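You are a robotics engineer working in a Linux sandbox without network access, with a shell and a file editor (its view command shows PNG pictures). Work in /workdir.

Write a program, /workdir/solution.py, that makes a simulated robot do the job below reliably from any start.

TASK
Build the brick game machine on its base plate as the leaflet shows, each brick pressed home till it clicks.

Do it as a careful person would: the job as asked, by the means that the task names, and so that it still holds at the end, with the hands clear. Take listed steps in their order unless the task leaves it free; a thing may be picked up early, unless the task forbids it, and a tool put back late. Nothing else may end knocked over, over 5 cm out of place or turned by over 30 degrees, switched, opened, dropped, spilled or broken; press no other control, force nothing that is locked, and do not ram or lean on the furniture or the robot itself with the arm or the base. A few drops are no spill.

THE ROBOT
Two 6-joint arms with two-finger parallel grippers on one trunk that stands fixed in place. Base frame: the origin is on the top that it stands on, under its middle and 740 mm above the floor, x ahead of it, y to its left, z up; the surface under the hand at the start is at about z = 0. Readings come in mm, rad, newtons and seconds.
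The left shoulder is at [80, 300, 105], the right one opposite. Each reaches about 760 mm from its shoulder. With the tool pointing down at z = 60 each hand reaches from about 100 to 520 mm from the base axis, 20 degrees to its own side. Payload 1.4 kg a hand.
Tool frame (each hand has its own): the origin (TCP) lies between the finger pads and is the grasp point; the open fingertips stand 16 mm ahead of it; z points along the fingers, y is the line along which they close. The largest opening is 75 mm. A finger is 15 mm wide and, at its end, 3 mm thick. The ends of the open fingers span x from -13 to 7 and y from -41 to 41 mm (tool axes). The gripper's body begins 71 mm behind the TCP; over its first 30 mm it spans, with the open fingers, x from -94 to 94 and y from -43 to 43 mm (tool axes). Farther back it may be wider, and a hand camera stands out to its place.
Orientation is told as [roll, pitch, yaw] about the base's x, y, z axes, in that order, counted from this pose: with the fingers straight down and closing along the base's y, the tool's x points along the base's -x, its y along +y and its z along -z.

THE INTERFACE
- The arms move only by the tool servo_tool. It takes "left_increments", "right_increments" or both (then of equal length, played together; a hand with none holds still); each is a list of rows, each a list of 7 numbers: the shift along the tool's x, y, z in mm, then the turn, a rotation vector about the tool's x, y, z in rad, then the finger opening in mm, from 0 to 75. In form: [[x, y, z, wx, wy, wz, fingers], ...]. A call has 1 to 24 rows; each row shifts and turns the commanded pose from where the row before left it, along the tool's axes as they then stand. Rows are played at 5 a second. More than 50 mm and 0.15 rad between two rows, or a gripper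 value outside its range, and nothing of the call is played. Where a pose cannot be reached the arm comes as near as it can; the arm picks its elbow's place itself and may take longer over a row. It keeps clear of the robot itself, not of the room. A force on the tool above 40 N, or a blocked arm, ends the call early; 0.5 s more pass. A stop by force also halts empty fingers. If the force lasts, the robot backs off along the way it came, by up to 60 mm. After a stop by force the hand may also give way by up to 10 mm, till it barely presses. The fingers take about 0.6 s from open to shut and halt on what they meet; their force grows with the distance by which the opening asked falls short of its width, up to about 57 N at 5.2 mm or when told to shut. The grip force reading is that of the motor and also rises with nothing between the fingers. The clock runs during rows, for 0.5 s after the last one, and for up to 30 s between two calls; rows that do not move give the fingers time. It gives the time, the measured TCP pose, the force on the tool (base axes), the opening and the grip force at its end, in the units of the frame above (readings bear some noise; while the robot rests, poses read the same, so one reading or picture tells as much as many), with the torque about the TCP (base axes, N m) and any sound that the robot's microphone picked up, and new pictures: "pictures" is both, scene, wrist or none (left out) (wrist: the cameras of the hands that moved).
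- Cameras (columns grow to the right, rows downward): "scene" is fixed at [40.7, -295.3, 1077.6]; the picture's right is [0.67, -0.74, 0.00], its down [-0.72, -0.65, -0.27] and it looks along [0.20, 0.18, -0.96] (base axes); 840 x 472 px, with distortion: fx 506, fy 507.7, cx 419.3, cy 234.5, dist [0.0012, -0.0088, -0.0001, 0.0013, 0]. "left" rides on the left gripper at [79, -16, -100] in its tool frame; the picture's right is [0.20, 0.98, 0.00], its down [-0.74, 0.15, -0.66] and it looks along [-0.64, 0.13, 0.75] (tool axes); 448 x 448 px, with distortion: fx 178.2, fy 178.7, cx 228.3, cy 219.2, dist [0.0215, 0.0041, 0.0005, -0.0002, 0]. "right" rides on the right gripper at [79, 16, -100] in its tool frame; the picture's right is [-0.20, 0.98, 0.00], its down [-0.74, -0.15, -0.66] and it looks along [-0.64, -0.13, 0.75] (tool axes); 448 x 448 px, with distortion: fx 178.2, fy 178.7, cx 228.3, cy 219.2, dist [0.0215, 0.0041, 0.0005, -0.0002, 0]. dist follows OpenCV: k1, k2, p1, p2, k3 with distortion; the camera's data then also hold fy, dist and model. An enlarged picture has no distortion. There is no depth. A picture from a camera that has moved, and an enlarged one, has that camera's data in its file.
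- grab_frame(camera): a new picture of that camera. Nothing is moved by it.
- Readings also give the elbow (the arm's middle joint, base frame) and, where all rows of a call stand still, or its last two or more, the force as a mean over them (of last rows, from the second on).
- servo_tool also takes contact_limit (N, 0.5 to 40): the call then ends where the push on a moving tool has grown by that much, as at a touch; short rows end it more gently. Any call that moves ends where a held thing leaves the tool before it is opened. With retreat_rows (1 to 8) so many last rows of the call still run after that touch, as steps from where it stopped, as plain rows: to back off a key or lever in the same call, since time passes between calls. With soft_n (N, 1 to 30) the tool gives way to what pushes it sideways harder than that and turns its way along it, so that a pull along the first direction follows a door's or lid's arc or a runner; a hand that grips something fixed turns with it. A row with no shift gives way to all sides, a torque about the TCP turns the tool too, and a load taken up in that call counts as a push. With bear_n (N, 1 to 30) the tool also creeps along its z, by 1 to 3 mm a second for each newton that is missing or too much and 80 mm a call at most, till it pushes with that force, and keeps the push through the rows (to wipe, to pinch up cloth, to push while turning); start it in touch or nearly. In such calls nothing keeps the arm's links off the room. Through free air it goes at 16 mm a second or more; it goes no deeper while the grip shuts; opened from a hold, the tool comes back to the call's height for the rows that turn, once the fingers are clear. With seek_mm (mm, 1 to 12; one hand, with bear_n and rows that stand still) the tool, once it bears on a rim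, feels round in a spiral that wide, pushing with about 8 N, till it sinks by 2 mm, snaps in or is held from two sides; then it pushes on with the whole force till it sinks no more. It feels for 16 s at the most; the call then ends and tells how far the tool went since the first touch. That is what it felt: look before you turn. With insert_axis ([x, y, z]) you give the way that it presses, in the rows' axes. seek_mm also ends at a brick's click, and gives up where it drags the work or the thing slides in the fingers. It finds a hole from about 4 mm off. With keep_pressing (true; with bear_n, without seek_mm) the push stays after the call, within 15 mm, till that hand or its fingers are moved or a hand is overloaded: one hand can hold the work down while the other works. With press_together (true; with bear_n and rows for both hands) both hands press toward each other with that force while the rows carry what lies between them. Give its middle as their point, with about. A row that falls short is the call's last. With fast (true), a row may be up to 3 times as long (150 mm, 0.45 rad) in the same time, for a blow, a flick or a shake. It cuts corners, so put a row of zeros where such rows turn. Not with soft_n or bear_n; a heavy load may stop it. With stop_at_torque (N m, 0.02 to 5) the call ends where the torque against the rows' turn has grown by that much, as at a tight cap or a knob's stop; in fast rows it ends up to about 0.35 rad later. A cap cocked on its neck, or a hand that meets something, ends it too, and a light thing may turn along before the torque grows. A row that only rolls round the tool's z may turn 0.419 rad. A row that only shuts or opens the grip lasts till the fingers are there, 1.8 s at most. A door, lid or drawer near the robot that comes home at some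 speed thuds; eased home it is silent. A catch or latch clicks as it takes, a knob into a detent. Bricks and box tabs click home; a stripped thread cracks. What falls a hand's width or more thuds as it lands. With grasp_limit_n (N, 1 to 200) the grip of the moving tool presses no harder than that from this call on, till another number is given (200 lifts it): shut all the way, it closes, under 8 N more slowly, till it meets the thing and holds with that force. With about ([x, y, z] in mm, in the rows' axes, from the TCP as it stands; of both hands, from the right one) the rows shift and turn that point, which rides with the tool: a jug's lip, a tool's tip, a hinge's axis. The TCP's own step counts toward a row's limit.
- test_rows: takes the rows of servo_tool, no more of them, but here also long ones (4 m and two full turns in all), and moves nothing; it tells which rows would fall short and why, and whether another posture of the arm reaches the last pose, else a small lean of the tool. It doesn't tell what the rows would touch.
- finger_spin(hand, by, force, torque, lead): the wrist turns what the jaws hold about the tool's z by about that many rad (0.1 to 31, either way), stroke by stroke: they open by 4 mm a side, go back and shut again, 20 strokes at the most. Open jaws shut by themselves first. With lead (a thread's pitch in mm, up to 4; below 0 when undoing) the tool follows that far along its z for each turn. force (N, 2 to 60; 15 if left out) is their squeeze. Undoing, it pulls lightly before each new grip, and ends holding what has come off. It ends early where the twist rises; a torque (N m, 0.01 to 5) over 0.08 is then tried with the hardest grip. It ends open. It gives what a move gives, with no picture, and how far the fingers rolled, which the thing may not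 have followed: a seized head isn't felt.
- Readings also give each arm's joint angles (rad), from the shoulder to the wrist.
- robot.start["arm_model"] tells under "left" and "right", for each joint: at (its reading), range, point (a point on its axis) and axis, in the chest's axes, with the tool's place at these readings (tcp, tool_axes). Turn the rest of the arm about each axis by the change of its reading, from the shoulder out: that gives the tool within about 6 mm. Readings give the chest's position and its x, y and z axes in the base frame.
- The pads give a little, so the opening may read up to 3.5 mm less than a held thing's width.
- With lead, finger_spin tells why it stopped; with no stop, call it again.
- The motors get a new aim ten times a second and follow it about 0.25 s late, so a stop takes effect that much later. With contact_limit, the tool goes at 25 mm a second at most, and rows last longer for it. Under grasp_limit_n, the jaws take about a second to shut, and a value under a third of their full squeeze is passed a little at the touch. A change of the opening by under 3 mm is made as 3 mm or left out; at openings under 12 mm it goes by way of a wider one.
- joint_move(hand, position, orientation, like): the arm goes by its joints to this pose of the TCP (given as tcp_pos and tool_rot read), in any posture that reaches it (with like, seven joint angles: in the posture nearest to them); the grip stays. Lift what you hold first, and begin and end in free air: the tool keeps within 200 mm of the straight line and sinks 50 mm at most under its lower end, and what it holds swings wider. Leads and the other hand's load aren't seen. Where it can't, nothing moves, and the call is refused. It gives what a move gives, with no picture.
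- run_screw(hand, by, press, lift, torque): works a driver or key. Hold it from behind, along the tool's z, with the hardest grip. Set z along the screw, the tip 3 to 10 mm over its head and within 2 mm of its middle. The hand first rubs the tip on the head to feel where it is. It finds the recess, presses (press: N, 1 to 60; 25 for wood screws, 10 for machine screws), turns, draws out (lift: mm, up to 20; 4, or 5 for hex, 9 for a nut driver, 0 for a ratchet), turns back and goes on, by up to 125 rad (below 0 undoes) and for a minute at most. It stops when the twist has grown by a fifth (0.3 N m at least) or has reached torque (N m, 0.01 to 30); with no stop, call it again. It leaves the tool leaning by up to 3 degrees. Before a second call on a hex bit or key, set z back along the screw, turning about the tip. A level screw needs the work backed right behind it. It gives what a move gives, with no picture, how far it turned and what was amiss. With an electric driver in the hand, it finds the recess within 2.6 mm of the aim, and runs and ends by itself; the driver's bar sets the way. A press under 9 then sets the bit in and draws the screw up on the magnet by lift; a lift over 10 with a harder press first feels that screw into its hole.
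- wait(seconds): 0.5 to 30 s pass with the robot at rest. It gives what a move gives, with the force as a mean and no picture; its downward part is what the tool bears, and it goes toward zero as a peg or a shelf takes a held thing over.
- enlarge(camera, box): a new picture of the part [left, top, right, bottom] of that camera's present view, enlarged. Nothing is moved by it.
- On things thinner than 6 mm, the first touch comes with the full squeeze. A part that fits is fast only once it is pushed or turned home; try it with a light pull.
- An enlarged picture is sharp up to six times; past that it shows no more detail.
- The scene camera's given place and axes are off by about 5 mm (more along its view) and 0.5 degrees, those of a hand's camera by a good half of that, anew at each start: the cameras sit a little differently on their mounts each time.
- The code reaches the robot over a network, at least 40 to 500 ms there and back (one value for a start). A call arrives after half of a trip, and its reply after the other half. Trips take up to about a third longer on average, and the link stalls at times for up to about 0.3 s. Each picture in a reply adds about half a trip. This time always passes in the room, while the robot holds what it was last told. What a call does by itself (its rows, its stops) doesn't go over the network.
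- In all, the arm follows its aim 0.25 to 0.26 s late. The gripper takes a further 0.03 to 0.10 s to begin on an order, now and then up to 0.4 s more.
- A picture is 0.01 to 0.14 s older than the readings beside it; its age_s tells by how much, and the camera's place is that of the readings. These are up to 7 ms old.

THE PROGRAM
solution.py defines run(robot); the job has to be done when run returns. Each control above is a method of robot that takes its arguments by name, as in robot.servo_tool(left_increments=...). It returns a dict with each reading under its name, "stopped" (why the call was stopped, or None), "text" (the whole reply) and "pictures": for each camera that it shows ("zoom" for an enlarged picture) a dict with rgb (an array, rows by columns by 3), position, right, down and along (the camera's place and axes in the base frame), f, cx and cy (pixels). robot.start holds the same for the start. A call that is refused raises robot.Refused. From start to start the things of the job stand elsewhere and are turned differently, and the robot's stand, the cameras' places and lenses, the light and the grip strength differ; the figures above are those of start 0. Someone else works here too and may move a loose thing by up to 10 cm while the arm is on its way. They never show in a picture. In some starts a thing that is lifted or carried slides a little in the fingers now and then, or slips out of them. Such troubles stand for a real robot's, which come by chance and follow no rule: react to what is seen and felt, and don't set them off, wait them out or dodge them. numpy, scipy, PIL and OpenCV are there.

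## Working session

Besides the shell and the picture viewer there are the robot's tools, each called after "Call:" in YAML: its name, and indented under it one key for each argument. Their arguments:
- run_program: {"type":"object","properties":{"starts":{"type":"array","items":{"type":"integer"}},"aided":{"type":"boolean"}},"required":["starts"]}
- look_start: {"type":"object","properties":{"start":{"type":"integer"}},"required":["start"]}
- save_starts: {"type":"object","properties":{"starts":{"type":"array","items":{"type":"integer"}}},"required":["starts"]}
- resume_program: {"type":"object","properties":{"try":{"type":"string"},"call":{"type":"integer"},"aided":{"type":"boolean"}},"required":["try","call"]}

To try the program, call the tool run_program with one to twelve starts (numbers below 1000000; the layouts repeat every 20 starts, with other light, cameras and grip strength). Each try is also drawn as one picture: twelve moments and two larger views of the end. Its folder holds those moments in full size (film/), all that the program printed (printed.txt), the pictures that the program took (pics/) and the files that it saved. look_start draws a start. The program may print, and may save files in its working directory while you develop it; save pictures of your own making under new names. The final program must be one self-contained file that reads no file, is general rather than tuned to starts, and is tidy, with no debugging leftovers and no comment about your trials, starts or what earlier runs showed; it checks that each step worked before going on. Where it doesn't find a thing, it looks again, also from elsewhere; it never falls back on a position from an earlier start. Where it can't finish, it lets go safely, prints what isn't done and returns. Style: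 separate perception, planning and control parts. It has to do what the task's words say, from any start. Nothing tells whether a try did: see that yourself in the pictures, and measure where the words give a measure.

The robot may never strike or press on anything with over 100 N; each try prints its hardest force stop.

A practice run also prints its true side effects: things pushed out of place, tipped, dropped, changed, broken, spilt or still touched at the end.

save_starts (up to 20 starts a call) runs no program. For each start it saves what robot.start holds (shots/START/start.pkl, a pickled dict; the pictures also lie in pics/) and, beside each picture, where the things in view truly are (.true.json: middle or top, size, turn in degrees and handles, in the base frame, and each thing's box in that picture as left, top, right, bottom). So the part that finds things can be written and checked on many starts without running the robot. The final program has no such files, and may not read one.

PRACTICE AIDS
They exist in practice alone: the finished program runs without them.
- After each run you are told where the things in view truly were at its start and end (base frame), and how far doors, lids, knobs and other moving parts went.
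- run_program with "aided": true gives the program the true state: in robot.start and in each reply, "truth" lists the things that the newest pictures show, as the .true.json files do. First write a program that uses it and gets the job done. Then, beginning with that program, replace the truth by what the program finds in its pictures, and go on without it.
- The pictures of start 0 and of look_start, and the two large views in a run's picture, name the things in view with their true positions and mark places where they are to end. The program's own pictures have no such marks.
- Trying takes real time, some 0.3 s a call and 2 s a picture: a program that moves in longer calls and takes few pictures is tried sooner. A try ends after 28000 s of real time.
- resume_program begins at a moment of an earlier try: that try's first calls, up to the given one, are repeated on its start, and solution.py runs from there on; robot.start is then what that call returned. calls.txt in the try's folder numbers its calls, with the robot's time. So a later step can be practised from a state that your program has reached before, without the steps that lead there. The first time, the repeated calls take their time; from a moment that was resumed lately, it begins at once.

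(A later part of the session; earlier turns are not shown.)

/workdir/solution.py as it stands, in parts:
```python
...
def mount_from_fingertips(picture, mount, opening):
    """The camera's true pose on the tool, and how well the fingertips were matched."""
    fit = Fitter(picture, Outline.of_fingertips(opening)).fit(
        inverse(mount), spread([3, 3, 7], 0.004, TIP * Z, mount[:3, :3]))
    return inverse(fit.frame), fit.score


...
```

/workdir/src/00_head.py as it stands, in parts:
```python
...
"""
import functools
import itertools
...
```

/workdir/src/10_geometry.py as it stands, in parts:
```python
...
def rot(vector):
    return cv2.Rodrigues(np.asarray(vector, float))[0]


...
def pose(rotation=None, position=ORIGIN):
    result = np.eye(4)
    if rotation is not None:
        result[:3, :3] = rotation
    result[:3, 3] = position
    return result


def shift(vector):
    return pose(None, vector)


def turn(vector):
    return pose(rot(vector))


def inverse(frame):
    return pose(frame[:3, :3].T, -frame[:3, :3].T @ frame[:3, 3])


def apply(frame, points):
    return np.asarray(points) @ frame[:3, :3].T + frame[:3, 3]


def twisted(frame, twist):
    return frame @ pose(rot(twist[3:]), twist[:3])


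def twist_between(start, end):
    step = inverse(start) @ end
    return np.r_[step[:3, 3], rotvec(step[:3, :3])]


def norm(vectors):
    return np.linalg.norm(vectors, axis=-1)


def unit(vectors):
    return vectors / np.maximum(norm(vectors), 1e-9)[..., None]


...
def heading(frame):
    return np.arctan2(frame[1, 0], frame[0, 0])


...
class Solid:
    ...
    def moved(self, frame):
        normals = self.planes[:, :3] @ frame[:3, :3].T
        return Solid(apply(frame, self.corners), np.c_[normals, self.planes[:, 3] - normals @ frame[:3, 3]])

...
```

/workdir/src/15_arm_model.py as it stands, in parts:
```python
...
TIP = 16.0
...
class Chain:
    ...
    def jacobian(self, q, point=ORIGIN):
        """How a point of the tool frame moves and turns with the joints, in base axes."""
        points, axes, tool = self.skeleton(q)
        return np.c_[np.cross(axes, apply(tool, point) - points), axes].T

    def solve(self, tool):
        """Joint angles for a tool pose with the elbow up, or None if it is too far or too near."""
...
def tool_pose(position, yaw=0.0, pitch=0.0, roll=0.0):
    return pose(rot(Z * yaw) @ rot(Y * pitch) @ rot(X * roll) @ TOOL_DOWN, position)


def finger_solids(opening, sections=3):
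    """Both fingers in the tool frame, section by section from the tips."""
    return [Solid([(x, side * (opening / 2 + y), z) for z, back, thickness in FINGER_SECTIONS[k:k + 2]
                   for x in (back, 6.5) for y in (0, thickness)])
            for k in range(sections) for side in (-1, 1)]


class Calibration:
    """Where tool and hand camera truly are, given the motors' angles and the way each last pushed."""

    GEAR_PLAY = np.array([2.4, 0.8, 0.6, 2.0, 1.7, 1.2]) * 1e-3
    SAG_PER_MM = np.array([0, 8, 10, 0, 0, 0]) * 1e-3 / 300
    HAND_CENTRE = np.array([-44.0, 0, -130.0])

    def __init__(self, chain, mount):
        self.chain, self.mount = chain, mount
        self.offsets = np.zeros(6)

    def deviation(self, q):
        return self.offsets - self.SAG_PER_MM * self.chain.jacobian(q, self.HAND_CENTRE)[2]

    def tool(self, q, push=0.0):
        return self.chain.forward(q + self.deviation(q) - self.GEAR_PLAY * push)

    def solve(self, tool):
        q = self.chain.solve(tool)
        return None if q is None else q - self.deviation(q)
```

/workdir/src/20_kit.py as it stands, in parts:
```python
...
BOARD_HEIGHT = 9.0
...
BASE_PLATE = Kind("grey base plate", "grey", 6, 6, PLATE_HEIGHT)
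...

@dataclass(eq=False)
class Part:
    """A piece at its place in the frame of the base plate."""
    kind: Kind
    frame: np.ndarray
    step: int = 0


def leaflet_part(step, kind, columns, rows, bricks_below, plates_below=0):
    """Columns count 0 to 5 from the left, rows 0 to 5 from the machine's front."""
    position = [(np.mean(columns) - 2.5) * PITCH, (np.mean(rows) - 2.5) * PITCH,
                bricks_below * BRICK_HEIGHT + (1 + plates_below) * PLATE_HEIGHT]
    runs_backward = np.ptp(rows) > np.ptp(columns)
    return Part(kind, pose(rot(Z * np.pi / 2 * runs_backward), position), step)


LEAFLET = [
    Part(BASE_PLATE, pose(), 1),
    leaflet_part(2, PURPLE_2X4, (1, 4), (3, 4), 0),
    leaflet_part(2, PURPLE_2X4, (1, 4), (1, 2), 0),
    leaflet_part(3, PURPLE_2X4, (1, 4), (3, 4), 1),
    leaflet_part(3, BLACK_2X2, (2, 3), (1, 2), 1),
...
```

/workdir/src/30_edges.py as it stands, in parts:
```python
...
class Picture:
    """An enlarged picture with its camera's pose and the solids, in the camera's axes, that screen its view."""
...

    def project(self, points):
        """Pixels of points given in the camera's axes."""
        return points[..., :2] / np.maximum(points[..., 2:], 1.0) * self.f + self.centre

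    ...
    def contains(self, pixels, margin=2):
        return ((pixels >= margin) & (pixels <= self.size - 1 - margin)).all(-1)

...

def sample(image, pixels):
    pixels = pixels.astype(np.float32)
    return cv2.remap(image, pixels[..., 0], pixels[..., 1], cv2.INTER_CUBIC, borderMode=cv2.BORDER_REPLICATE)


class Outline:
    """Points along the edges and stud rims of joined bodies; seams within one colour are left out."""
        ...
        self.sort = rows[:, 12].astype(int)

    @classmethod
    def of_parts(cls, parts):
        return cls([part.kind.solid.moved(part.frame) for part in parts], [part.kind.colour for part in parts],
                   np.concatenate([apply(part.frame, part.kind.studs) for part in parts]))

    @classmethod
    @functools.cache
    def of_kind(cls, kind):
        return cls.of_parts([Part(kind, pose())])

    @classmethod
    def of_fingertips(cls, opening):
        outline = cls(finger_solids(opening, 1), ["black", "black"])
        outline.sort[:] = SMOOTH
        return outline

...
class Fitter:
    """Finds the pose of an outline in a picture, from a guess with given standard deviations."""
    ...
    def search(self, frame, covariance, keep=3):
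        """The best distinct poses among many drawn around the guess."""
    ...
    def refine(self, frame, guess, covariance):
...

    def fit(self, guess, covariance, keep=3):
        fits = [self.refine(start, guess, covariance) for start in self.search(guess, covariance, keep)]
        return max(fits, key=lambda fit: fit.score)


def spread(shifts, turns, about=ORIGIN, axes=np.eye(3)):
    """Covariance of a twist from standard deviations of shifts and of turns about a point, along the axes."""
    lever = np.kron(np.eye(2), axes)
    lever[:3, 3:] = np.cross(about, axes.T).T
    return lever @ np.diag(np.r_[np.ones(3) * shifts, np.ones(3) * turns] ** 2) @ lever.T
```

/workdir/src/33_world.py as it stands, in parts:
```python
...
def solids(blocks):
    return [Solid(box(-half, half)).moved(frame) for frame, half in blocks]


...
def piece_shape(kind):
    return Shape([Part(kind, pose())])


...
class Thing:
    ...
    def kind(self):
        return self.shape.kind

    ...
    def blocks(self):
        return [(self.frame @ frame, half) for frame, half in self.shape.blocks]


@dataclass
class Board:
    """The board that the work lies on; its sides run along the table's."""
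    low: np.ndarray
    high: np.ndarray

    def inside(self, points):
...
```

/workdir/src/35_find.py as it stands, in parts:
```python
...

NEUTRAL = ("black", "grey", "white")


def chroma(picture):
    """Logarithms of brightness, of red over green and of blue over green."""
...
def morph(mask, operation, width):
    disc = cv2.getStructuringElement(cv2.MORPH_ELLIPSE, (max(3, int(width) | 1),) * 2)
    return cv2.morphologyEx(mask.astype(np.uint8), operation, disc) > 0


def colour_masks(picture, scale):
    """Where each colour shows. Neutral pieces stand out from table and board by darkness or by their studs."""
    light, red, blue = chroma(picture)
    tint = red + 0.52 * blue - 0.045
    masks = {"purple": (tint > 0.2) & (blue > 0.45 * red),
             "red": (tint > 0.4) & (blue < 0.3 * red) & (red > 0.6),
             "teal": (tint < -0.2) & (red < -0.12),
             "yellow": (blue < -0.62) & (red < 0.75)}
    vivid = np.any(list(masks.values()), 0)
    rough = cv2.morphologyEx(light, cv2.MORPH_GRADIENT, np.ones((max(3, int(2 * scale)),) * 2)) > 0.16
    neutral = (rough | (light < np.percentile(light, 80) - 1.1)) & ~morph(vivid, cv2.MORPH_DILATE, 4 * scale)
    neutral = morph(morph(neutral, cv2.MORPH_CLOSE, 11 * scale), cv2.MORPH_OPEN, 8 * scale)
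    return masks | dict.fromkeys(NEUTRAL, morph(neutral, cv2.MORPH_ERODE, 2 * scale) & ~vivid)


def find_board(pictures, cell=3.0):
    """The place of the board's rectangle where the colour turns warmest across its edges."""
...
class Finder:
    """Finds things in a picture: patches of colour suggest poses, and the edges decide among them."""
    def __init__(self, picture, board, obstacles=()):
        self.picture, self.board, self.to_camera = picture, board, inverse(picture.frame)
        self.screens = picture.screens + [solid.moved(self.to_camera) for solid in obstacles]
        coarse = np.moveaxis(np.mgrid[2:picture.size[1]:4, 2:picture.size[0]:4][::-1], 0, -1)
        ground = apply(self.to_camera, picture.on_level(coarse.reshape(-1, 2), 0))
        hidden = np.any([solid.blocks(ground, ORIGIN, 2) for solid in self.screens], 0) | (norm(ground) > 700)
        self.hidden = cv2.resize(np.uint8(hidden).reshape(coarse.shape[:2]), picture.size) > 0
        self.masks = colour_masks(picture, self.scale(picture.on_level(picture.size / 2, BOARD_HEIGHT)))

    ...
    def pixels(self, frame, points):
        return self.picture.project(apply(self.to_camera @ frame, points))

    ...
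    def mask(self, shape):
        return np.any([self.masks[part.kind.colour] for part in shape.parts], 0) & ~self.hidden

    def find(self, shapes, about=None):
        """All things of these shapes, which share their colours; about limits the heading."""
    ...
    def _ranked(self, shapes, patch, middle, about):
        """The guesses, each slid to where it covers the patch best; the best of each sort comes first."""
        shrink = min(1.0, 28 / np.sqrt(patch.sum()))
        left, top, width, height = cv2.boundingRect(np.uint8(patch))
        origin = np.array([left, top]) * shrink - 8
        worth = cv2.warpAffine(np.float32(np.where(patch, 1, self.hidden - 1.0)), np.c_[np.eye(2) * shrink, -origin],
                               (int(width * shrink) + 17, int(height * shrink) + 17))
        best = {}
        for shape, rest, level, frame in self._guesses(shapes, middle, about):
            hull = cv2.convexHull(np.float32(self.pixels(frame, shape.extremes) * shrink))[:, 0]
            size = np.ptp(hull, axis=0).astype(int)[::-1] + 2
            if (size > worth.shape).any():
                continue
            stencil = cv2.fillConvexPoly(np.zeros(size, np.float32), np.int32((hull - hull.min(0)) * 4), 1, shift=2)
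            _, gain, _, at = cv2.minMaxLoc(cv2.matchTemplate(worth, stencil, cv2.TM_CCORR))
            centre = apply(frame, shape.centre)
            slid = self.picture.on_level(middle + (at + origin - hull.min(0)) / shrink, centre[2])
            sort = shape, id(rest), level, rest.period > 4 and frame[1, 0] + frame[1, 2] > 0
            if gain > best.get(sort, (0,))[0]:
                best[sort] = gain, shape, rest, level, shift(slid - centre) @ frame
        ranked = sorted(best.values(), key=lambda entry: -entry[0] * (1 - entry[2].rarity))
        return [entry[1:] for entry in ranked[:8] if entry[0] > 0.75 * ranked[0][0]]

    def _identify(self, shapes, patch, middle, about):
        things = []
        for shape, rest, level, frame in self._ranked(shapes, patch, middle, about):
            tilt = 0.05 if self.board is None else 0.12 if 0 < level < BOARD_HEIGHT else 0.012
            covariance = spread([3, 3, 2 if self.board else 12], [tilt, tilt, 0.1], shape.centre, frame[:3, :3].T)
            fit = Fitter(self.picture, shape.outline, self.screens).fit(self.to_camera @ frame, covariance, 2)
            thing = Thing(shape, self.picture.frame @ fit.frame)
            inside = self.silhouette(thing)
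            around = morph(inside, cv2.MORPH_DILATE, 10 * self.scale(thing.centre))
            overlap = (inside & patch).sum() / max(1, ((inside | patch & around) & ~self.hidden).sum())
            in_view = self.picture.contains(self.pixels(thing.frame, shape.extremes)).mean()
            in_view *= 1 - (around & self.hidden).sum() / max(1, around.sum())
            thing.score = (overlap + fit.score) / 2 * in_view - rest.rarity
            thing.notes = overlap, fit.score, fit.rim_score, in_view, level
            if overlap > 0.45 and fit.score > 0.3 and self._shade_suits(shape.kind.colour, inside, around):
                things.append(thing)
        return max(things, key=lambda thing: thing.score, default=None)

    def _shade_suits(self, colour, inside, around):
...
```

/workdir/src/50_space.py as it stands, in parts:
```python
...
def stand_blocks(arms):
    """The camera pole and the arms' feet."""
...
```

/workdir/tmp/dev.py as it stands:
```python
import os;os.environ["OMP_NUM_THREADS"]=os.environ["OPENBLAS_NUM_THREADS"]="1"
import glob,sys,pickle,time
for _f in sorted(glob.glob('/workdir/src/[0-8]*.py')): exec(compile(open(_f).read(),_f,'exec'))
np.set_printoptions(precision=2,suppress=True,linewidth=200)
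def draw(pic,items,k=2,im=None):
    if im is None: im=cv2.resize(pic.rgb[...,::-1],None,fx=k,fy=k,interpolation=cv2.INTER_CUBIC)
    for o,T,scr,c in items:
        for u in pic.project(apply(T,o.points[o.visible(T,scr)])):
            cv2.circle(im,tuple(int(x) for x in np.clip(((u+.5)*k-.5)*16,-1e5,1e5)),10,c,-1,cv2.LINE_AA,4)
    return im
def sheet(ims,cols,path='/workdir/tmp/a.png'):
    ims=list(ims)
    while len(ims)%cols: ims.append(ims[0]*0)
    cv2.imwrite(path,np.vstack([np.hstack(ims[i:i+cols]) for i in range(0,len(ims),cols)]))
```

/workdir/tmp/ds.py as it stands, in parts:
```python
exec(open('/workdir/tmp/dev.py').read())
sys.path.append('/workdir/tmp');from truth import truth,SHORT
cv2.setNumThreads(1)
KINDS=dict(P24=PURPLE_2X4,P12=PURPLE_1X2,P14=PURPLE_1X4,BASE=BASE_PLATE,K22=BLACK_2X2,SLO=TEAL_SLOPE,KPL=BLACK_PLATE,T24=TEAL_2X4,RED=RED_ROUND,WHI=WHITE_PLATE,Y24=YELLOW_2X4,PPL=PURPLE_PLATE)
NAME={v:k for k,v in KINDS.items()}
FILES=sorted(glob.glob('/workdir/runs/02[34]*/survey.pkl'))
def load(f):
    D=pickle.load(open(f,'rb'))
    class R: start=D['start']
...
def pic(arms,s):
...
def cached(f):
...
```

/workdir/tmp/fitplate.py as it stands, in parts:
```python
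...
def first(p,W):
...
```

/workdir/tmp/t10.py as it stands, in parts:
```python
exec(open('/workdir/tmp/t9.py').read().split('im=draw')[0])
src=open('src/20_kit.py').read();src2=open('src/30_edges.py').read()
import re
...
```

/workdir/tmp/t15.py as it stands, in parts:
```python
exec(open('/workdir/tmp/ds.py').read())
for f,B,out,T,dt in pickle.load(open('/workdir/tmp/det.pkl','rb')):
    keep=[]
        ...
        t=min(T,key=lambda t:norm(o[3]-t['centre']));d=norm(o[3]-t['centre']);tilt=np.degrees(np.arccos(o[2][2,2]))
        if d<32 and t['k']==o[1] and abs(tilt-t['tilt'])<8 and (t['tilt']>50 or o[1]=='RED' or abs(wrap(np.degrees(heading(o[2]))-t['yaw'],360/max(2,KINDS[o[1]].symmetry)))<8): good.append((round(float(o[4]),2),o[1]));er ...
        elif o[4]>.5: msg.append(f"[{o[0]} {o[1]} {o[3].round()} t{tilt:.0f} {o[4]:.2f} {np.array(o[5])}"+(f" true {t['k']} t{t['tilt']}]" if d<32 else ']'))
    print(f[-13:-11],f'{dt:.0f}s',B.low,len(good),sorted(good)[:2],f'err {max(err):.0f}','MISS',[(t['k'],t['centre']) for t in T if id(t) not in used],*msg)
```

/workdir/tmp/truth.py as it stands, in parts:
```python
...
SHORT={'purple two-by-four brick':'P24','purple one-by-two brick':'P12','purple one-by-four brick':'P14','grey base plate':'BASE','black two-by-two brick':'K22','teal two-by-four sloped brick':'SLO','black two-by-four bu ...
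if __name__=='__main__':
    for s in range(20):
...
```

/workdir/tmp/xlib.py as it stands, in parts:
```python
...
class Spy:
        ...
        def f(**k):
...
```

View /workdir/tmp/a.png

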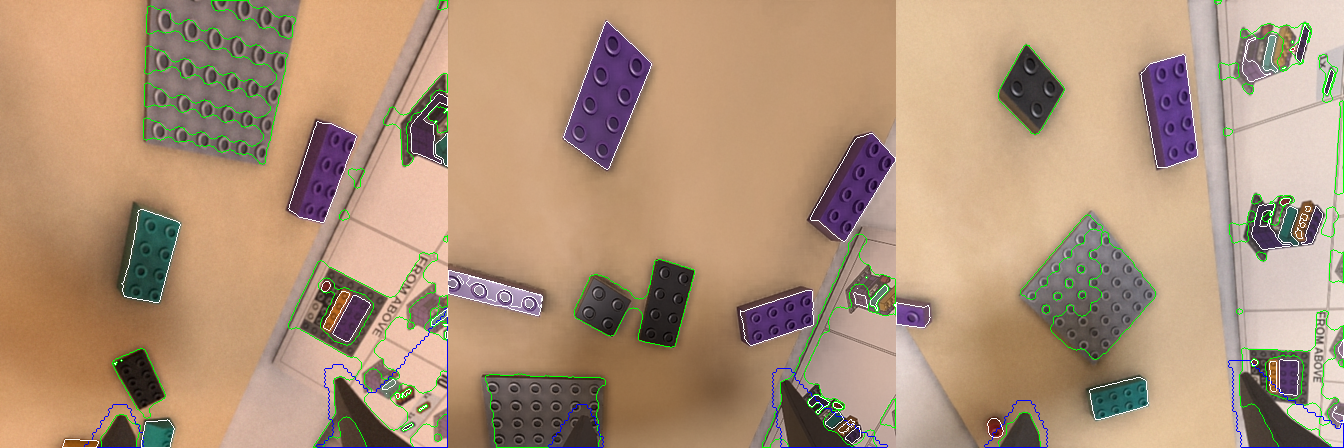

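```bash
cd /workdir && cat > src/36_calibrate.py <<'E'


# =============================================================================
# Perception: calibration from the fingertips and from things seen in several views
# =============================================================================

def mount_from_fingertips(view):
    """The camera's true pose on the tool, and how well the fingertips were matched."""
    mount = view.calibration.mount
    fit = Fitter(view.picture(), Outline.of_fingertips(view.opening)).fit(
        inverse(mount), spread([3, 3, 7], 0.004, TIP * Z, mount[:3, :3]))
    return inverse(fit.frame), fit.score


class Sighting:
    """A thing in one view. It is kept in the camera's axes, so it follows a new calibration."""

    def __init__(self, view, thing):
        self.view, self.shape, self.score = view, thing.shape, thing.score
        self.seen = inverse(view.camera) @ thing.frame

    @property
    def thing(self):
        return Thing(self.shape, self.view.camera @ self.seen, self.score)


def group_sightings(sightings, reach):
    """The sightings of each thing, the best one first."""
    groups = []
    for sighting in sorted(sightings, key=lambda sighting: -sighting.score):
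        thing = sighting.thing
        match = min(groups, key=lambda group: norm(group[0].thing.centre - thing.centre), default=None)
        if match and match[0].thing.coincides(thing, reach) and all(s.view is not sighting.view for s in match):
            match.append(sighting)
        else:
            groups.append([sighting])
    return groups


def calibrate(calibrations, plate_sightings, groups=()):
    """Sets joint offsets and camera mounts so that all views agree on a level base plate and on the pieces' tops."""
    plate = plate_sightings[0].thing.frame
    plate = pose(rot(Z * heading(plate)), [*plate[:2, 3], BOARD_HEIGHT])
    quarters = [turn(Z * np.pi / 2 * np.round((heading(plate) - heading(s.thing.frame)) * 2 / np.pi))
                for s in plate_sightings]
    groups = [group for group in groups if len(group) > 1]
    views = {s.view for s in itertools.chain(plate_sightings, *groups)}

    def adopt(values):
        for calibration, own in zip(calibrations, values[3:].reshape(-1, 12)):
            calibration.adjust(own)
        return twisted(plate, np.array([values[0], values[1], 0, 0, 0, values[2] / 100]))

    def misfit(values):
        level = adopt(values)
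        cameras = {view: view.camera for view in views}
        errors = [twist_between(level, cameras[s.view] @ s.seen @ quarter) / np.repeat([0.7, 0.004], 3)
                  for s, quarter in zip(plate_sightings, quarters)]
        for group in groups:
            tops = np.array([apply(cameras[s.view] @ s.seen, s.shape.kind.height * Z) for s in group])
            rays = unit(tops - [cameras[s.view][:3, 3] for s in group])
            weights = (np.eye(3) - 0.8 * rays[:, None] * rays[..., None]).reshape(-1, 3) / 1.2
            weighted = np.einsum("ij,ij->i", weights, np.repeat(tops, 3, 0))
            errors.append(weights @ np.linalg.solve(weights.T @ weights, weights.T @ weighted) - weighted)
        return np.concatenate([*errors, values[3:]])

    values = least_squares(misfit, np.zeros(3 + 12 * len(calibrations)), method="lm", max_nfev=90).x
    return adopt(least_squares(misfit, values, loss="cauchy", f_scale=2.5, max_nfev=12).x)
E
python3 - <<'E'
def sub(f,*ps):
    s=open(f).read()
    for a,b in zip(ps[::2],ps[1::2]):
        assert a in s,a;s=s.replace(a,b)
    open(f,'w').write(s)
sub('src/15_arm_model.py','''        self.chain, self.mount = chain, mount
        self.offsets = np.zeros(6)
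''','''        self.chain = chain
        self.set_mount(mount)

    def set_mount(self, mount):
        self._measured_mount = mount
        self.adjust(np.zeros(12))

    def adjust(self, values):
        """Takes joint offsets, then a turn and a shift of the camera, each in units of its usual size."""
        self.offsets = values[:6] * 0.03
        self.mount = (shift(TIP * Z + values[9:] * 0.7) @ turn(values[6:9] * 0.004) @ shift(-TIP * Z)
                      @ self._measured_mount)
''')
sub('src/30_edges.py','''def sample(image''','''@dataclass(eq=False)
class View:
    """What a hand camera took, with the arm's state at that time."""
    data: dict
    calibration: Calibration
    q: np.ndarray
    push: np.ndarray
    opening: float

    @property
    def camera(self):
        return self.calibration.tool(self.q, self.push) @ self.calibration.mount

    def picture(self):
        fingers = [solid.moved(inverse(self.calibration.mount)) for solid in finger_solids(self.opening)]
        return Picture(self.data, self.camera, fingers)


def sample(image''')
sub('src/33_world.py','''self.shape.blocks]

''','''self.shape.blocks]

    def coincides(self, other, reach):
        """Whether the two are likely one and the same, or cannot both be there."""
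        apart = norm((self.centre - other.centre)[:2])
        room = self.kind.half.min() + other.kind.half.min()
        return apart < room - 4 or apart < reach and self.kind.colour == other.kind.colour

''','''@functools.cache
def model_shape''','''def lookalikes(kind):
    """The shapes of all pieces that have this kind's colour."""
    return [piece_shape(other) for other in KIT if other.colour == kind.colour]


@functools.cache
def model_shape''')
open('src/20_kit.py','a').write("KIT = collections.Counter(part.kind for part in LEAFLET[1:])\n")
sub('src/00_head.py','import functools','import collections\nimport functools')
sub('src/35_find.py','''NEUTRAL = ("black", "grey", "white")


''','','''    masks = {"purple": (tint > 0.2)''','''    tint -= np.median(np.append(tint[np.abs(tint) < 0.14], 0))
    masks = {"purple": (tint > 0.14)''','(tint < -0.2) & (red < -0.12)','(tint < -0.14) & (red < 0.03)',
'''    neutral = morph(morph(neutral, cv2.MORPH_CLOSE, 11 * scale), cv2.MORPH_OPEN, 8 * scale)
    return masks | dict.fromkeys(NEUTRAL, morph(neutral, cv2.MORPH_ERODE, 2 * scale) & ~vivid)
''','''    for colour, gap, width in (("black", 11, 8), ("white", 13, 8), ("grey", 24, 20)):
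        solid = morph(morph(neutral, cv2.MORPH_CLOSE, gap * scale), cv2.MORPH_OPEN, width * scale)
        masks[colour] = morph(solid, cv2.MORPH_ERODE, 2 * scale) & ~vivid
    return masks
''','''    disc = cv2''','''    if width > 25:
        small = cv2.resize(np.float32(mask), None, fx=0.5, fy=0.5, interpolation=cv2.INTER_AREA) > 0.4
        return cv2.resize(np.float32(morph(small, operation, width / 2)), mask.shape[::-1]) > 0.5
    disc = cv2''',
'''        origin = np.array([left, top]) * shrink - 8
''','''        cut_off = np.pad(self.hidden[1:-1, 1:-1], 1, constant_values=True)[morph(patch, cv2.MORPH_DILATE, 3)].any()
        border = 18 if cut_off else 7
        origin = np.array([left, top]) * shrink - border
''','(int(width * shrink) + 17, int(height * shrink) + 17)','(int(width * shrink) + 2 * border, int(height * shrink) + 2 * border)',
'''            thing.score = (overlap + fit.score) / 2 * in_view - rest.rarity
''','''            off_rest = norm((thing.frame - frame)[2] @ np.c_[np.eye(4, 3) * 0.5 / (tilt + 0.05), [*shape.centre / 5, 1 / 5]])
            studs = 0.15 * (fit.rim_score - 0.7) * (rest.rarity == 0)
            thing.score = (overlap + fit.score) / 2 * in_view + studs - rest.rarity - 0.04 * off_rest ** 2 * bool(self.board)
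''')
E
cat > tmp/sub.py <<'E'
def sub(f,*ps):
    s=open(f).read()
    for a,b in zip(ps[::2],ps[1::2]):
        if isinstance(a,tuple):
            i=s.index(a[0]);j=s.index(a[1],i) if a[1] else len(s);s=s[:i]+b+s[j:]
        else:
            assert a in s,a;s=s.replace(a,b)
    open(f,'w').write(s)
E
cat > tmp/t14.py <<'E'
exec(open('/workdir/tmp/ds.py').read())
from multiprocessing import Pool
def one(f):
    t0=time.time();D,arms,T=load(f);V=lambda tag:[View(s[5],arms[s[0]].calibration,*s[2:5]) for s in D['shots'] if s[1]==tag]
    for v in V('tips'): v.calibration.set_mount(mount_from_fingertips(v)[0])
    S=V('survey');obs=solids(stand_blocks(arms.values()));C=[a.calibration for a in arms.values()]
    c=sorted([t for v in S for t in Finder(v.picture(),None,obs).find([model_shape(1)])],key=lambda t:-t.score);tb=[t for t in T if t['k']=='BASE'][0]
    info=[(round(float(t.score),2),int(norm(t.centre-tb['centre']))) for t in c[:3]]
    P=[Sighting(v,t) for v in V('cal') for t in Finder(v.picture(),None,obs).find([model_shape(1)]) if t.score>.7];info.append(len(P))
    W=Thing(model_shape(1),calibrate(C,P))
    for r in range(2):
        B=find_board(v.picture() for v in S);out=[];SS=[]
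        for i,v in enumerate(S):
            F=Finder(v.picture(),B,obs+solids(W.blocks[:1]))
            for k in {k.colour:k for k in KIT}.values():
                for t in F.find(lookalikes(k)): out.append((i,NAME[t.kind],t.frame,t.centre,t.score,t.notes));SS.append(Sighting(v,t))
        if r==0: W.frame=calibrate(C,P,group_sightings([s for s in SS if s.score>.65],35))
    return f,B,out,[t for t in T if t is not tb],time.time()-t0,info,W.centre-tb['centre']
if __name__=='__main__':
    R=Pool(2).map(one,[FILES[int(i)] for i in sys.argv[1:]] or FILES,1);pickle.dump(R,open('/workdir/tmp/det.pkl','wb'))
E
sed -i "s/for f,B,out,T,dt in/for f,B,out,T,dt,info,eb in/; s/o\[1\]=='RED'/o[1] in('RED','SLO')/; s/elif o\[4\]>.5:/elif o[4]>.6 and not(d>40 and o[1] in('PPL','Y24','WHI') and o[4]>.75 and all(t['k']!=o[1] for t in T)):/; s/B.low,len/info,eb[:2].round(),B.low,len/" tmp/t15.py
time python3 tmp/t14.py; python3 tmp/t15.py
```

```text
16 43s [(0.87, 9), (0.74, 14), (0.52, 11), 4] [ 5. -2.] [ 178.5 -469.5] 13 [(0.74, 'RED'), (0.82, 'P14')] err 10 MISS [('P24', [277.0, 342.0, 19.0]), ('P14', [131.0, 103.0, 12.0])] [2 P24 [288. 347.  17.] t5 0.62 [0.83 0.55 0.61 1.   0.  ] true P24 t13]
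t4 40s [(0.82, 24), (0.48, 30), (0.4, 24), 6] [21.  8.] [ 244.5 -607.5] 13 [(0.74, 'P14'), (0.75, 'KPL')] err 30 MISS [('P14', [151.0, -543.0, 12.0]), ('SLO', [418.0, -545.0, 21.0]), ('Y24', [347.0, -557.0, 21.0])] [12 P14 [ 183. -542.   12.] t1 0.88 [0.83 0.87 0.92 1.   0.  ]] [11 SLO [ 450. -537.   19.] t0 0.87 [0.96 0.73 0.88 1.   9.  ]] [12 Y24 [ 379. -551.   21.] t0 0.83 [0.92 0.75 0.69 1.   9.  ]] [18 P12 [397. -57.  18.] t90 0.60 [0.76 0.72 0.72 0.88 9.  ]]
20 45s [(0.9, 8), (0.45, 7), (0.45, 4), 10] [-6.  3.] [ 217.5 -613.5] 15 [(0.74, 'RED'), (0.76, 'P12')] err 13 MISS [('K22', [336.0, -119.0, 21.0])] [12 K22 [ 330. -115.   16.] t180 0.76 [0.9  0.91 0.91 1.   9.  ] true K22 t0] [1 P24 [473. 183.  38.] t108 0.62 [0.83 0.61 0.61 0.94 5.4 ]]
21 39s [(0.82, 8), (0.59, 6), 6] [-6. 14.] [ 235.5 -616.5] 16 [(0.69, 'WHI'), (0.7, 'P24')] err 24 MISS []
23 54s [(0.94, 3), (0.87, 13), (0.72, 7), 6] [-0.  2.] [ 235.5 -403.5] 15 [(0.81, 'RED'), (0.82, 'P12')] err 6 MISS [] [0 P12 [315. 238.  21.] t0 0.62 [0.83 0.86 0.94 0.69 9.  ] true P24 t0]
25 42s [(0.93, 26), (0.43, 19), (0.29, 23), 2] [13. -4.] [ 184.5 -319.5] 16 [(0.7, 'RED'), (0.77, 'P14')] err 15 MISS []
26 38s [(0.58, 17), (0.4, 8), (0.2, 32), 6] [-9. -6.] [ 169.5 -529.5] 15 [(0.66, 'RED'), (0.78, 'KPL')] err 19 MISS [] [1 P12 [360. 226.  21.] t0 0.67 [0.65 0.65 0.82 1.   9.  ] true P24 t0]
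27 43s [(0.95, 31), (0.81, 13), (0.72, 9), 3] [-2. 16.] [ 223.5 -295.5] 15 [(0.74, 'RED'), (0.74, 'WHI')] err 32 MISS []
30 42s [(0.73, 19), (0.65, 30), (0.61, 23), 2] [ -5. -12.] [ 220.5 -526.5] 15 [(0.76, 'KPL'), (0.82, 'WHI')] err 17 MISS [('RED', [197.0, 86.0, 12.0])]
31 45s [(0.82, 12), (0.56, 12), (0.5, 6), 4] [-6.  7.] [ 211.5 -520.5] 15 [(0.73, 'WHI'), (0.77, 'P12')] err 23 MISS []
33 52s [(0.87, 16), (0.86, 10), (0.71, 8), 7] [-1. -9.] [ 214.5 -376.5] 15 [(0.72, 'KPL'), (0.72, 'RED')] err 17 MISS [] [1 P14 [487. 381.  39.] t86 0.60 [0.77 0.55 0.55 1.   9.  ]]
34 42s [(0.85, 4), (0.72, 5), (0.49, 5), 8] [-6. -1.] [ 226.5 -625.5] 15 [(0.72, 'P12'), (0.8, 'P14')] err 9 MISS [('RED', [258.0, -155.0, 21.0])] [5 P12 [318.  20.  17.] t1 0.67 [0.66 0.69 0.84 1.   9.  ] true P24 t0]
37 49s [(0.79, 13), (0.73, 12), 9] [-1.  3.] [ 223.5 -610.5] 15 [(0.65, 'RED'), (0.77, 'K22')] err 10 MISS []
38 42s [(0.94, 8), (0.7, 14), (0.45, 8), 8] [-2.  2.] [ 172.5 -427.5] 15 [(0.74, 'RED'), (0.78, 'P14')] err 6 MISS []
real	5m8.709s
user	10m2.006s
sys	0m8.803s
```

```bash
cd /workdir && cat > tmp/t17.py <<'E'
exec(open('/workdir/tmp/ds.py').read())
from multiprocessing import Pool
def one(f):
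    D,arms,T=cached(f);V=lambda tag:[View(s[5],arms[s[0]].calibration,*s[2:5]) for s in D['shots'] if s[1]==tag]
    tb=[t for t in T if t['k']=='BASE'][0];W=pose(rot(Z*np.radians(tb['yaw'])),[*tb['centre'][:2],9]);o=f[-13:-11]
    P=[(Sighting(v,t),t.notes) for v in V('cal')+V('survey') for t in Finder(v.picture(),None,[]).find([model_shape(1)]) if norm(t.centre-tb['centre'])<50]
    if f==FILES[5]: print(np.array([n for s,n in P]))
    for a in arms.values():
        c=a.calibration;c.set_mount(c.mount);S=[s for s,n in P if s.view.calibration is c and n[1]>.7]
        def r(x):
            c.adjust(x);return np.r_[np.ravel([min((twist_between(W,s.thing.frame@turn(Z*k*np.pi/2)) for k in range(4)),key=lambda e:abs(e[5]))/[.7,.7,.7,.004,.004,.007] for s in S]),x]
        least_squares(r,least_squares(r,np.zeros(12)).x,loss='cauchy',f_scale=2.5);o+=f' {len(S)} {(c.offsets*1e3).round().astype(int)}'
    return o
print(*Pool(2).map(one,FILES,1),sep='\n')
E
time python3 tmp/t17.py
```

```text
[[0.94 0.85 0.94 0.88 9.  ]
 [0.93 0.8  0.78 0.75 9.  ]
 [0.91 0.89 0.93 0.88 9.  ]
 [0.92 0.87 0.91 1.   9.  ]
 [0.84 0.65 0.78 1.   9.  ]
 [0.92 0.87 0.92 0.81 9.  ]
 [0.97 0.91 0.92 0.75 9.  ]
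 [0.89 0.88 0.93 0.88 9.  ]
 [0.9  0.88 0.93 1.   9.  ]
 [0.95 0.69 0.75 0.4  9.  ]
 [0.9  0.87 0.96 1.   9.  ]
 [0.98 0.82 0.71 0.19 9.  ]
 [0.94 0.81 0.69 0.5  9.  ]]
16 7 [ 23 -15   9 -46  28 -41] 6 [ 18  -9  -8 -16  23 -13]
t4 6 [  8 -11   6 -20  10   9] 6 [  14  -87   85 -109    8   17]
20 6 [-18   3 -19  55   2  50] 7 [-24  -5  -5  13 -32  -8]
21 3 [-23  33 -55  73  19 -50] 5 [-14 -13   3 -10 -13  86]
23 7 [ -1   4 -17  11   8  35] 6 [ 19  -8   6 -23  46   4]
25 7 [ 13 -53  22 -39  -5  -9] 4 [  9 -31  23 -50 -25 -54]
26 5 [  7 -10   4 -15   5  10] 5 [-35  20 -14  25 -16 -85]
27 6 [-17  33 -47  47  -3 -93] 7 [ 27 -36  31 -72  22  47]
30 2 [ 15 -20  18 -34  19  43] 3 [ 29  13 -34  27  52 -88]
31 4 [ 18  -7  -8 -14  43   2] 5 [-35  28 -30  58   0  23]
33 6 [ 11 -21  11 -25  10 -15] 5 [-15  20 -14  29  -1 -11]
34 5 [  5   8 -17  23  49  -2] 7 [  1   8 -27  25   8   0]
37 6 [ -2  13 -29  22   8 -55] 6 [-17  -3   0 -16 -38  18]
38 8 [ 2 -1 -1 -1 24  6] 5 [-19  -4   3   6 -28  15]
real	0m50.506s
user	1m34.714s
sys	0m3.491s
```

```bash
cd /workdir && cat > tmp/t18.py <<'E'
exec(open('/workdir/tmp/ds.py').read())
import re
txt='''[ 23 -15   9 -46  28 -41] 6 [ 18  -9  -8 -16  23 -13] [  8 -11   6 -20  10   9] 6 [  14  -87   85 -109    8   17] [-18   3 -19  55   2  50] 7 [-24  -5  -5  13 -32  -8] [-23  33 -55  73  19 -50] 5 [-14 -13   3 -10 -13  86] [ -1   4 -17  11   8  35] 6 [ 19  -8   6 -23  46   4] [ 13 -53  22 -39  -5  -9] 4 [  9 -31  23 -50 -25 -54] [  7 -10   4 -15   5  10] 5 [-35  20 -14  25 -16 -85] [-17  33 -47  47  -3 -93] 7 [ 27 -36  31 -72  22  47] [ 15 -20  18 -34  19  43] 3 [ 29  13 -34  27  52 -88] [ 18  -7  -8 -14  43   2] 5 [-35  28 -30  58   0  23] [ 11 -21  11 -25  10 -15] 5 [-15  20 -14  29  -1 -11] [  5   8 -17  23  49  -2] 7 [  1   8 -27  25   8   0] [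 -2  13 -29  22   8 -55] 6 [-17  -3   0 -16 -38  18] [ 2 -1 -1 -1 24  6] 5 [-19  -4   3   6 -28  15]'''
O=np.array([[float(x) for x in m.split()] for m in re.findall(r'\[(.*?)\]',txt)])/1e3
D,arms,T=load(FILES[0]);a=arms['left']
for P in ([400,292,120],[350,292,60],[300,292,60],[400,292,60],[300,292,150]):
    E=O@a.chain.jacobian(a.chain.solve(tool_pose(P))).T;print(P,E.mean(0)*[1,1,1,1e3,1e3,1e3],E.std(0)*[1,1,1,1e3,1e3,1e3])
E
python3 tmp/t18.py
```

```text
[400, 292, 120] [  1.43   1.56   2.37   7.71 -11.99  -5.64] [ 4.22  5.32  2.49 23.25 39.26 45.7 ]
[350, 292, 60] [  2.04   1.54   2.08   7.68 -12.01  -5.64] [ 4.03  4.72  2.12 23.25 39.27 45.7 ]
[300, 292, 60] [  2.08   1.52   1.8    7.62 -12.04  -5.64] [ 3.93  4.22  2.37 23.24 39.27 45.7 ]
[400, 292, 60] [  1.97   1.55   2.36   7.71 -11.99  -5.64] [ 4.28  5.32  2.5  23.25 39.26 45.7 ]
[300, 292, 150] [  1.26   1.55   1.83   7.62 -12.04  -5.64] [ 3.86  4.22  2.53 23.24 39.27 45.7 ]
```

```bash
cd /workdir && python3 - <<'E'
exec(open('tmp/sub.py').read())
sub('src/15_arm_model.py','''        self.chain = chain
        self.set_mount''','''        self.chain = chain
        middle = chain.solve(tool_pose(chain.base + [290, 0, -25]))
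        self._usual_offsets = np.linalg.solve(chain.jacobian(middle), np.diag(self.USUAL_ERROR))
        self.set_mount''','values[:6] * 0.03','self._usual_offsets @ values[:6]','''    HAND_CENTRE =''','''    USUAL_ERROR = np.array([4.5, 5.0, 3.0, 0.025, 0.04, 0.045])
    HAND_CENTRE =''','Takes joint offsets, then',"Takes the tool's error amid the workspace, then",'each in units of its usual size','in usual sizes')
sub('src/35_find.py','(overlap + fit.score) / 2 * in_view +','(overlap + fit.score) / 2 +','things.append(thing)','things.append((thing, 1 - in_view))',
'''        return max(things, key=lambda thing: thing.score, default=None)
''','''        thing, unseen = max(things, key=lambda entry: entry[0].score - 0.1 * entry[1], default=(None, 0))
        if thing:
            thing.score -= unseen * (0.3 if thing.kind is BASE_PLATE else 0.7)
        return thing
''')
E
time python3 tmp/t14.py 1 2 3 7 8 9 11 6; python3 tmp/t15.py; python3 - <<'E'
exec(open('/workdir/tmp/ds.py').read())
for n,P in ((8,[197,86,12]),(11,[258,-155,21])):
    D,arms,T=cached(FILES[n])
    for i,s in enumerate([s for s in D['shots'] if s[1]=='survey']):
        p=pic(arms,s);u=p.project(apply(inverse(p.frame),P))
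        if p.contains(u): print(n,i,u)
E
```

```text
t4 37s [(0.82, 24), (0.78, 30), (0.66, 24), 7] [20.  8.] [ 244.5 -607.5] 16 [(0.74, 'P14'), (0.75, 'KPL')] err 31 MISS []
20 46s [(0.9, 8), (0.74, 7), (0.71, 4), 10] [-6.  3.] [ 220.5 -613.5] 16 [(0.15, 'P12'), (0.74, 'RED')] err 27 MISS [('K22', [336.0, -119.0, 21.0])] [12 K22 [ 331. -115.   16.] t180 0.75 [0.9  0.91 0.91 1.   9.  ] true K22 t0]
21 41s [(0.82, 8), (0.71, 6), 9] [-7. 15.] [ 235.5 -616.5] 16 [(0.79, 'P12'), (0.8, 'WHI')] err 24 MISS [] [4 P14 [250. 173.  40.] t92 0.62 [0.8  0.55 0.55 1.   5.4 ]]
27 45s [(0.95, 31), (0.88, 9), (0.81, 13), 5] [-1. 17.] [ 223.5 -298.5] 14 [(0.73, 'RED'), (0.74, 'WHI')] err 29 MISS [('P24', [482.0, 464.0, 21.0])] [8 P24 [462. 489.  19.] t1 0.92 [0.91 0.88 0.91 1.   9.  ]]
30 47s [(0.78, 30), (0.74, 23), (0.73, 19), 4] [ -4. -10.] [ 220.5 -526.5] 15 [(0.76, 'KPL'), (0.82, 'WHI')] err 15 MISS [('RED', [197.0, 86.0, 12.0])]
31 47s [(0.82, 12), (0.81, 6), (0.78, 7), 6] [-7. 11.] [ 211.5 -520.5] 15 [(0.74, 'WHI'), (0.78, 'P12')] err 24 MISS []
34 44s [(0.85, 4), (0.79, 5), (0.73, 5), 8] [-6. -1.] [ 226.5 -625.5] 15 [(0.72, 'P12'), (0.8, 'P14')] err 9 MISS [('RED', [258.0, -155.0, 21.0])] [5 P12 [319.  20.  17.] t1 0.68 [0.66 0.69 0.84 1.   9.  ] true P24 t0]
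26 40s [(0.7, 17), (0.66, 32), (0.55, 8), 6] [-9. -5.] [ 166.5 -529.5] 15 [(0.66, 'RED'), (0.78, 'KPL')] err 19 MISS [] [1 P12 [359. 226.  21.] t0 0.66 [0.65 0.64 0.82 1.   9.  ] true P24 t0]
8 5 [234.63 260.99]
8 6 [ 94.06 232.72]
11 14 [425.  354.6]
11 15 [384.92 329.26]
11 16 [ 47.29 288.83]
real	2m58.574s
user	5m39.154s
sys	0m5.360s
```

```bash
cd /workdir && cat > tmp/t19.py <<'E'
exec(open('/workdir/tmp/ds.py').read())
ims=[]
for n in (1,7):
    D,arms,T=load(FILES[n]);V=lambda tag:[View(s[5],arms[s[0]].calibration,*s[2:5]) for s in D['shots'] if s[1]==tag]
    for v in V('tips'): v.calibration.set_mount(mount_from_fingertips(v)[0])
    P=[]
    for v in V('cal'):
        F=Finder(v.picture(),None,[]);r=F.find([model_shape(1)]);P+=[Sighting(v,t) for t in r if t.score>.7]
        if not any(t.score>.7 for t in r):
            print([np.array(t.notes) for t in r]);im=F.picture.rgb[...,::-1].copy();cv2.drawContours(im,cv2.findContours(np.uint8(F.mask(model_shape(1))),cv2.RETR_LIST,1)[0],-1,(0,255,0),2);ims.append(cv2.resize(im,(224,224),interpolation=3))
    C=[a.calibration for a in arms.values()];W=calibrate(C,P);print(W[:3,3],[t for t in T if t['k']=='BASE'][0]['centre'],[c.offsets*1e3 for c in C],[s.view.calibration is C[0] for s in P])
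sheet(ims,6)
E
python3 tmp/t19.py
```

```text
[array([0.72, 0.68, 0.75, 0.88, 9.  ])]
[array([0.64, 0.69, 0.79, 0.69, 9.  ])]
[]
[]
[array([0.71, 0.36, 0.49, 1.  , 9.  ])]
[ 399.64 -211.5     9.  ] [381.0, -220.0, 14.0] [array([-26.63,   0.49,  -8.37, -18.25,   7.12,   7.66]), array([ 32.66, -15.45,  -7.54, -90.25,   7.97,  18.79])] [True, True, True, True, False, False, False]
[array([0.74, 0.6 , 0.78, 0.55, 9.  ])]
[array([0.86, 0.67, 0.76, 0.75, 9.  ])]
[]
[array([0.93, 0.5 , 0.51, 0.75, 9.  ])]
[]
[]
[]
[376.54  62.57   9.  ] [383.0, 57.0, 14.0] [array([-21.46,   3.93,  -5.53,  36.11,   2.04, -80.17]), array([ 56.14, -43.63,  42.  , -67.6 ,  26.3 ,  74.06])] [True, True, True, False, False]
```

View /workdir/tmp/a.png

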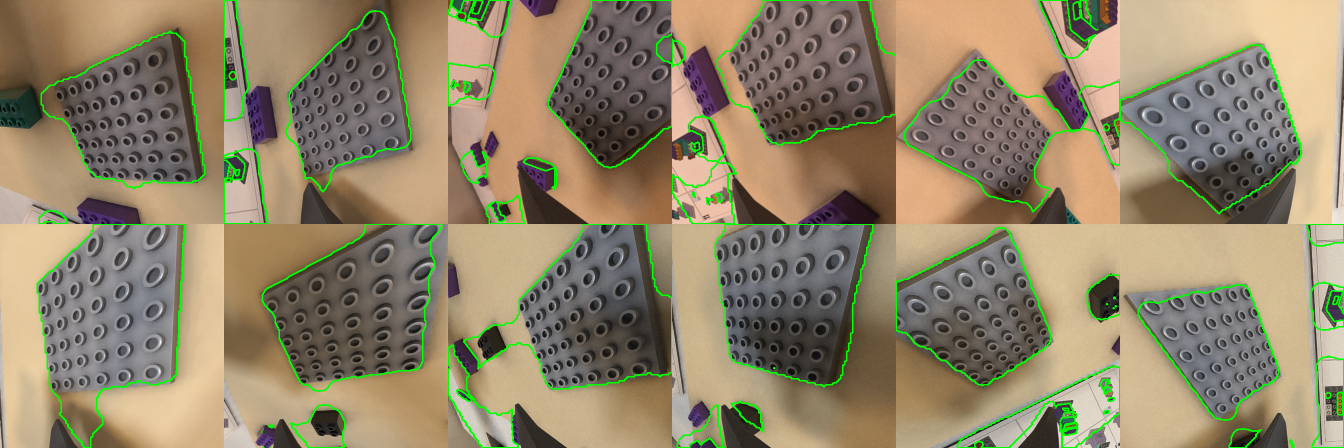

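```bash
cd /workdir && python3 - <<'E'
exec(open('tmp/sub.py').read())
sub('src/35_find.py',('def colour_masks','    light, red'),'''def colour_masks(picture, hidden, scale):
    """Where each colour shows. Neutral pieces stand out from table and board by their shade or their studs."""
''',('    neutral = (rough','    return masks'),'''    bright = light > np.percentile(light, 50)
    dimness = np.median(light[bright]) - light
    cool = red - blue < np.percentile((red - blue)[bright], 85) - 0.22
    free = ~morph(vivid, cv2.MORPH_DILATE, 4 * scale) & ~hidden
    for colour, shade in (("black", dimness > 1.05), ("white", False), ("grey", cool & (dimness > 0.2))):
        solid = morph(morph((rough | shade) & free, cv2.MORPH_CLOSE, 12 * scale), cv2.MORPH_OPEN, 8 * scale)
        masks[colour] = morph(solid, cv2.MORPH_ERODE, 2 * scale) & ~vivid
    masks["grey"] = morph(morph(masks["grey"], cv2.MORPH_CLOSE, 20 * scale), cv2.MORPH_OPEN, 14 * scale)
''','colour_masks(picture, self.scale','colour_masks(picture, self.hidden, self.scale')
sub('tmp/t19.py',"ims=[]\n","""ims=[]
_ls=least_squares
def least_squares(f,x,**k):
    r=_ls(f,x,**k);print(round(r.cost,1),r.nfev,r.x.round(1));return r
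""")
E
python3 tmp/t19.py
```

```text
[array([0.73, 0.65, 0.74, 0.88, 9.  ])]
[array([0.79, 0.35, 0.17, 0.25, 9.  ])]
[]
[]
[]
[array([0.84, 0.56, 0.63, 0.93, 9.  ])]
32.3 5 [ 6.3 -1.7  2.   1.1  0.2  0.6  0.2 -0.7  0.3 -0.4  1.1  0.3 -0.1 -1.3 -2.2  2.1  2.   0.8 -0.2 -2.6 -0.1  0.2  0.4  0.5 -0.9 -1.5 -0.1]
26.1 6 [10.   1.2  2.6  1.   0.6  0.4  0.3 -0.7  0.4 -0.5  1.2  0.3 -0.2 -1.5 -3.5  3.1  2.3  0.9 -0.2 -2.6  0.   0.1  0.5  0.3 -0.6 -1.3 -0.1]
[ 389.56 -215.64    9.  ] [381.0, -220.0, 14.0] [array([ -8.9 , -10.67,   3.16, -20.39,   6.51,   9.6 ]), array([ 36.26, -46.3 ,  29.15, -87.08,   4.95,  36.24])] [True, True, True, True, False, False]
[array([0.78, 0.47, 0.58, 0.96, 9.  ])]
[array([0.72, 0.6 , 0.78, 0.55, 9.  ])]
[]
[]
[]
[]
[]
385.4 6 [16.  10.4 -8.3 -1.   3.2  0.5 -1.3  0.8 -1.9 -2.5  6.5 -0.4  0.8  2.8 -3.8  3.9  2.7  1.4 -1.4 -1.5 -0.9  0.9  0.1  0.5 -1.7 -1.4 -0.3]
57.9 12 [11.5 10.6 -5.4 -2.   2.6  0.8 -0.3  0.9 -1.3 -2.6  2.3  0.1  0.6  0.1  0.   2.6  3.1  0.5 -1.1 -1.7 -0.4  0.   0.8  0.  -1.3  0.2  0.1]
[378.29  67.45   9.  ] [383.0, 57.0, 14.0] [array([-34.84,  -2.1 ,  -0.45,  38.07,  -8.63, -94.21]), array([ 57.79, -21.89,   8.93, -55.97,  26.98,  75.25])] [True, True, True, False, False]
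```

```bash
cd /workdir && python3 - <<'E'
exec(open('tmp/sub.py').read())
sub('src/30_edges.py','''    def project(self''','''    @functools.cached_property
    def halved(self):
        cx, cy = (self.centre - 0.5) / 2
        small = cv2.resize(self.rgb, None, fx=0.5, fy=0.5, interpolation=cv2.INTER_AREA)
        return Picture({"rgb": small, "f": self.f / 2, "cx": cx, "cy": cy}, self.frame, self.screens)

    def project(self''',('    def fit(self','def spread'),'''    def fit(self, guess, covariance, keep=3):
        """Searches in a smaller picture first where the guess may be off by many pixels."""
        scale = self.picture.f / max(guess[2, 3], 1)
        if scale > 2.2 and scale * np.sqrt(covariance[0, 0] + covariance[1, 1]) > 9:
            coarse = Fitter(self.picture.halved, self.outline, self.screens)
            starts = [coarse.refine(start, guess, covariance).frame for start in coarse.search(guess, covariance, keep)]
        else:
            starts = self.search(guess, covariance, keep)
        best = max((self.refine(start, guess, covariance) for start in starts), key=lambda fit: fit.score)
        return self.refine(best.frame, guess, covariance)


''')
sub('tmp/t19.py',";print(round(r.cost,1),r.nfev,r.x.round(1))","","(1,7)","(1,7,8)")
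E
python3 tmp/t19.py
```

```text
[array([0.73, 0.65, 0.74, 0.88, 9.  ])]
[array([0.79, 0.37, 0.15, 0.25, 9.  ])]
[]
[]
[]
[array([0.84, 0.56, 0.63, 0.93, 9.  ])]
[ 389.66 -216.21    9.  ] [381.0, -220.0, 14.0] [array([ -8.76,  -9.22,   1.28, -20.67,   6.48,   9.  ]), array([ 34.52, -46.45,  29.31, -87.09,   4.84,  36.03])] [True, True, True, True, False, False]
[array([0.78, 0.47, 0.59, 0.96, 9.  ])]
[array([0.72, 0.6 , 0.78, 0.55, 9.  ])]
[]
[]
[]
[]
[]
[378.45  67.7    9.  ] [383.0, 57.0, 14.0] [array([-35.44,  -2.64,   0.23,  37.71,  -8.8 , -94.57]), array([ 57.77, -20.69,   7.05, -55.37,  26.97,  75.12])] [True, True, True, False, False]
[]
[]
[]
[]
[array([0.78, 0.5 , 0.5 , 0.5 , 9.  ])]
[]
[array([0.84, 0.56, 0.63, 1.  , 9.  ])]
[array([0.64, 0.63, 0.63, 1.  , 9.  ])]
[ 344.42 -157.09    9.  ] [349.0, -151.0, 14.0] [array([ 26.2 , -39.84,  47.7 , -54.59,  16.62,  77.3 ]), array([  12.98,   -3.48,  -15.12,   27.86,   48.37, -101.35])] [True, False, False, False]
```

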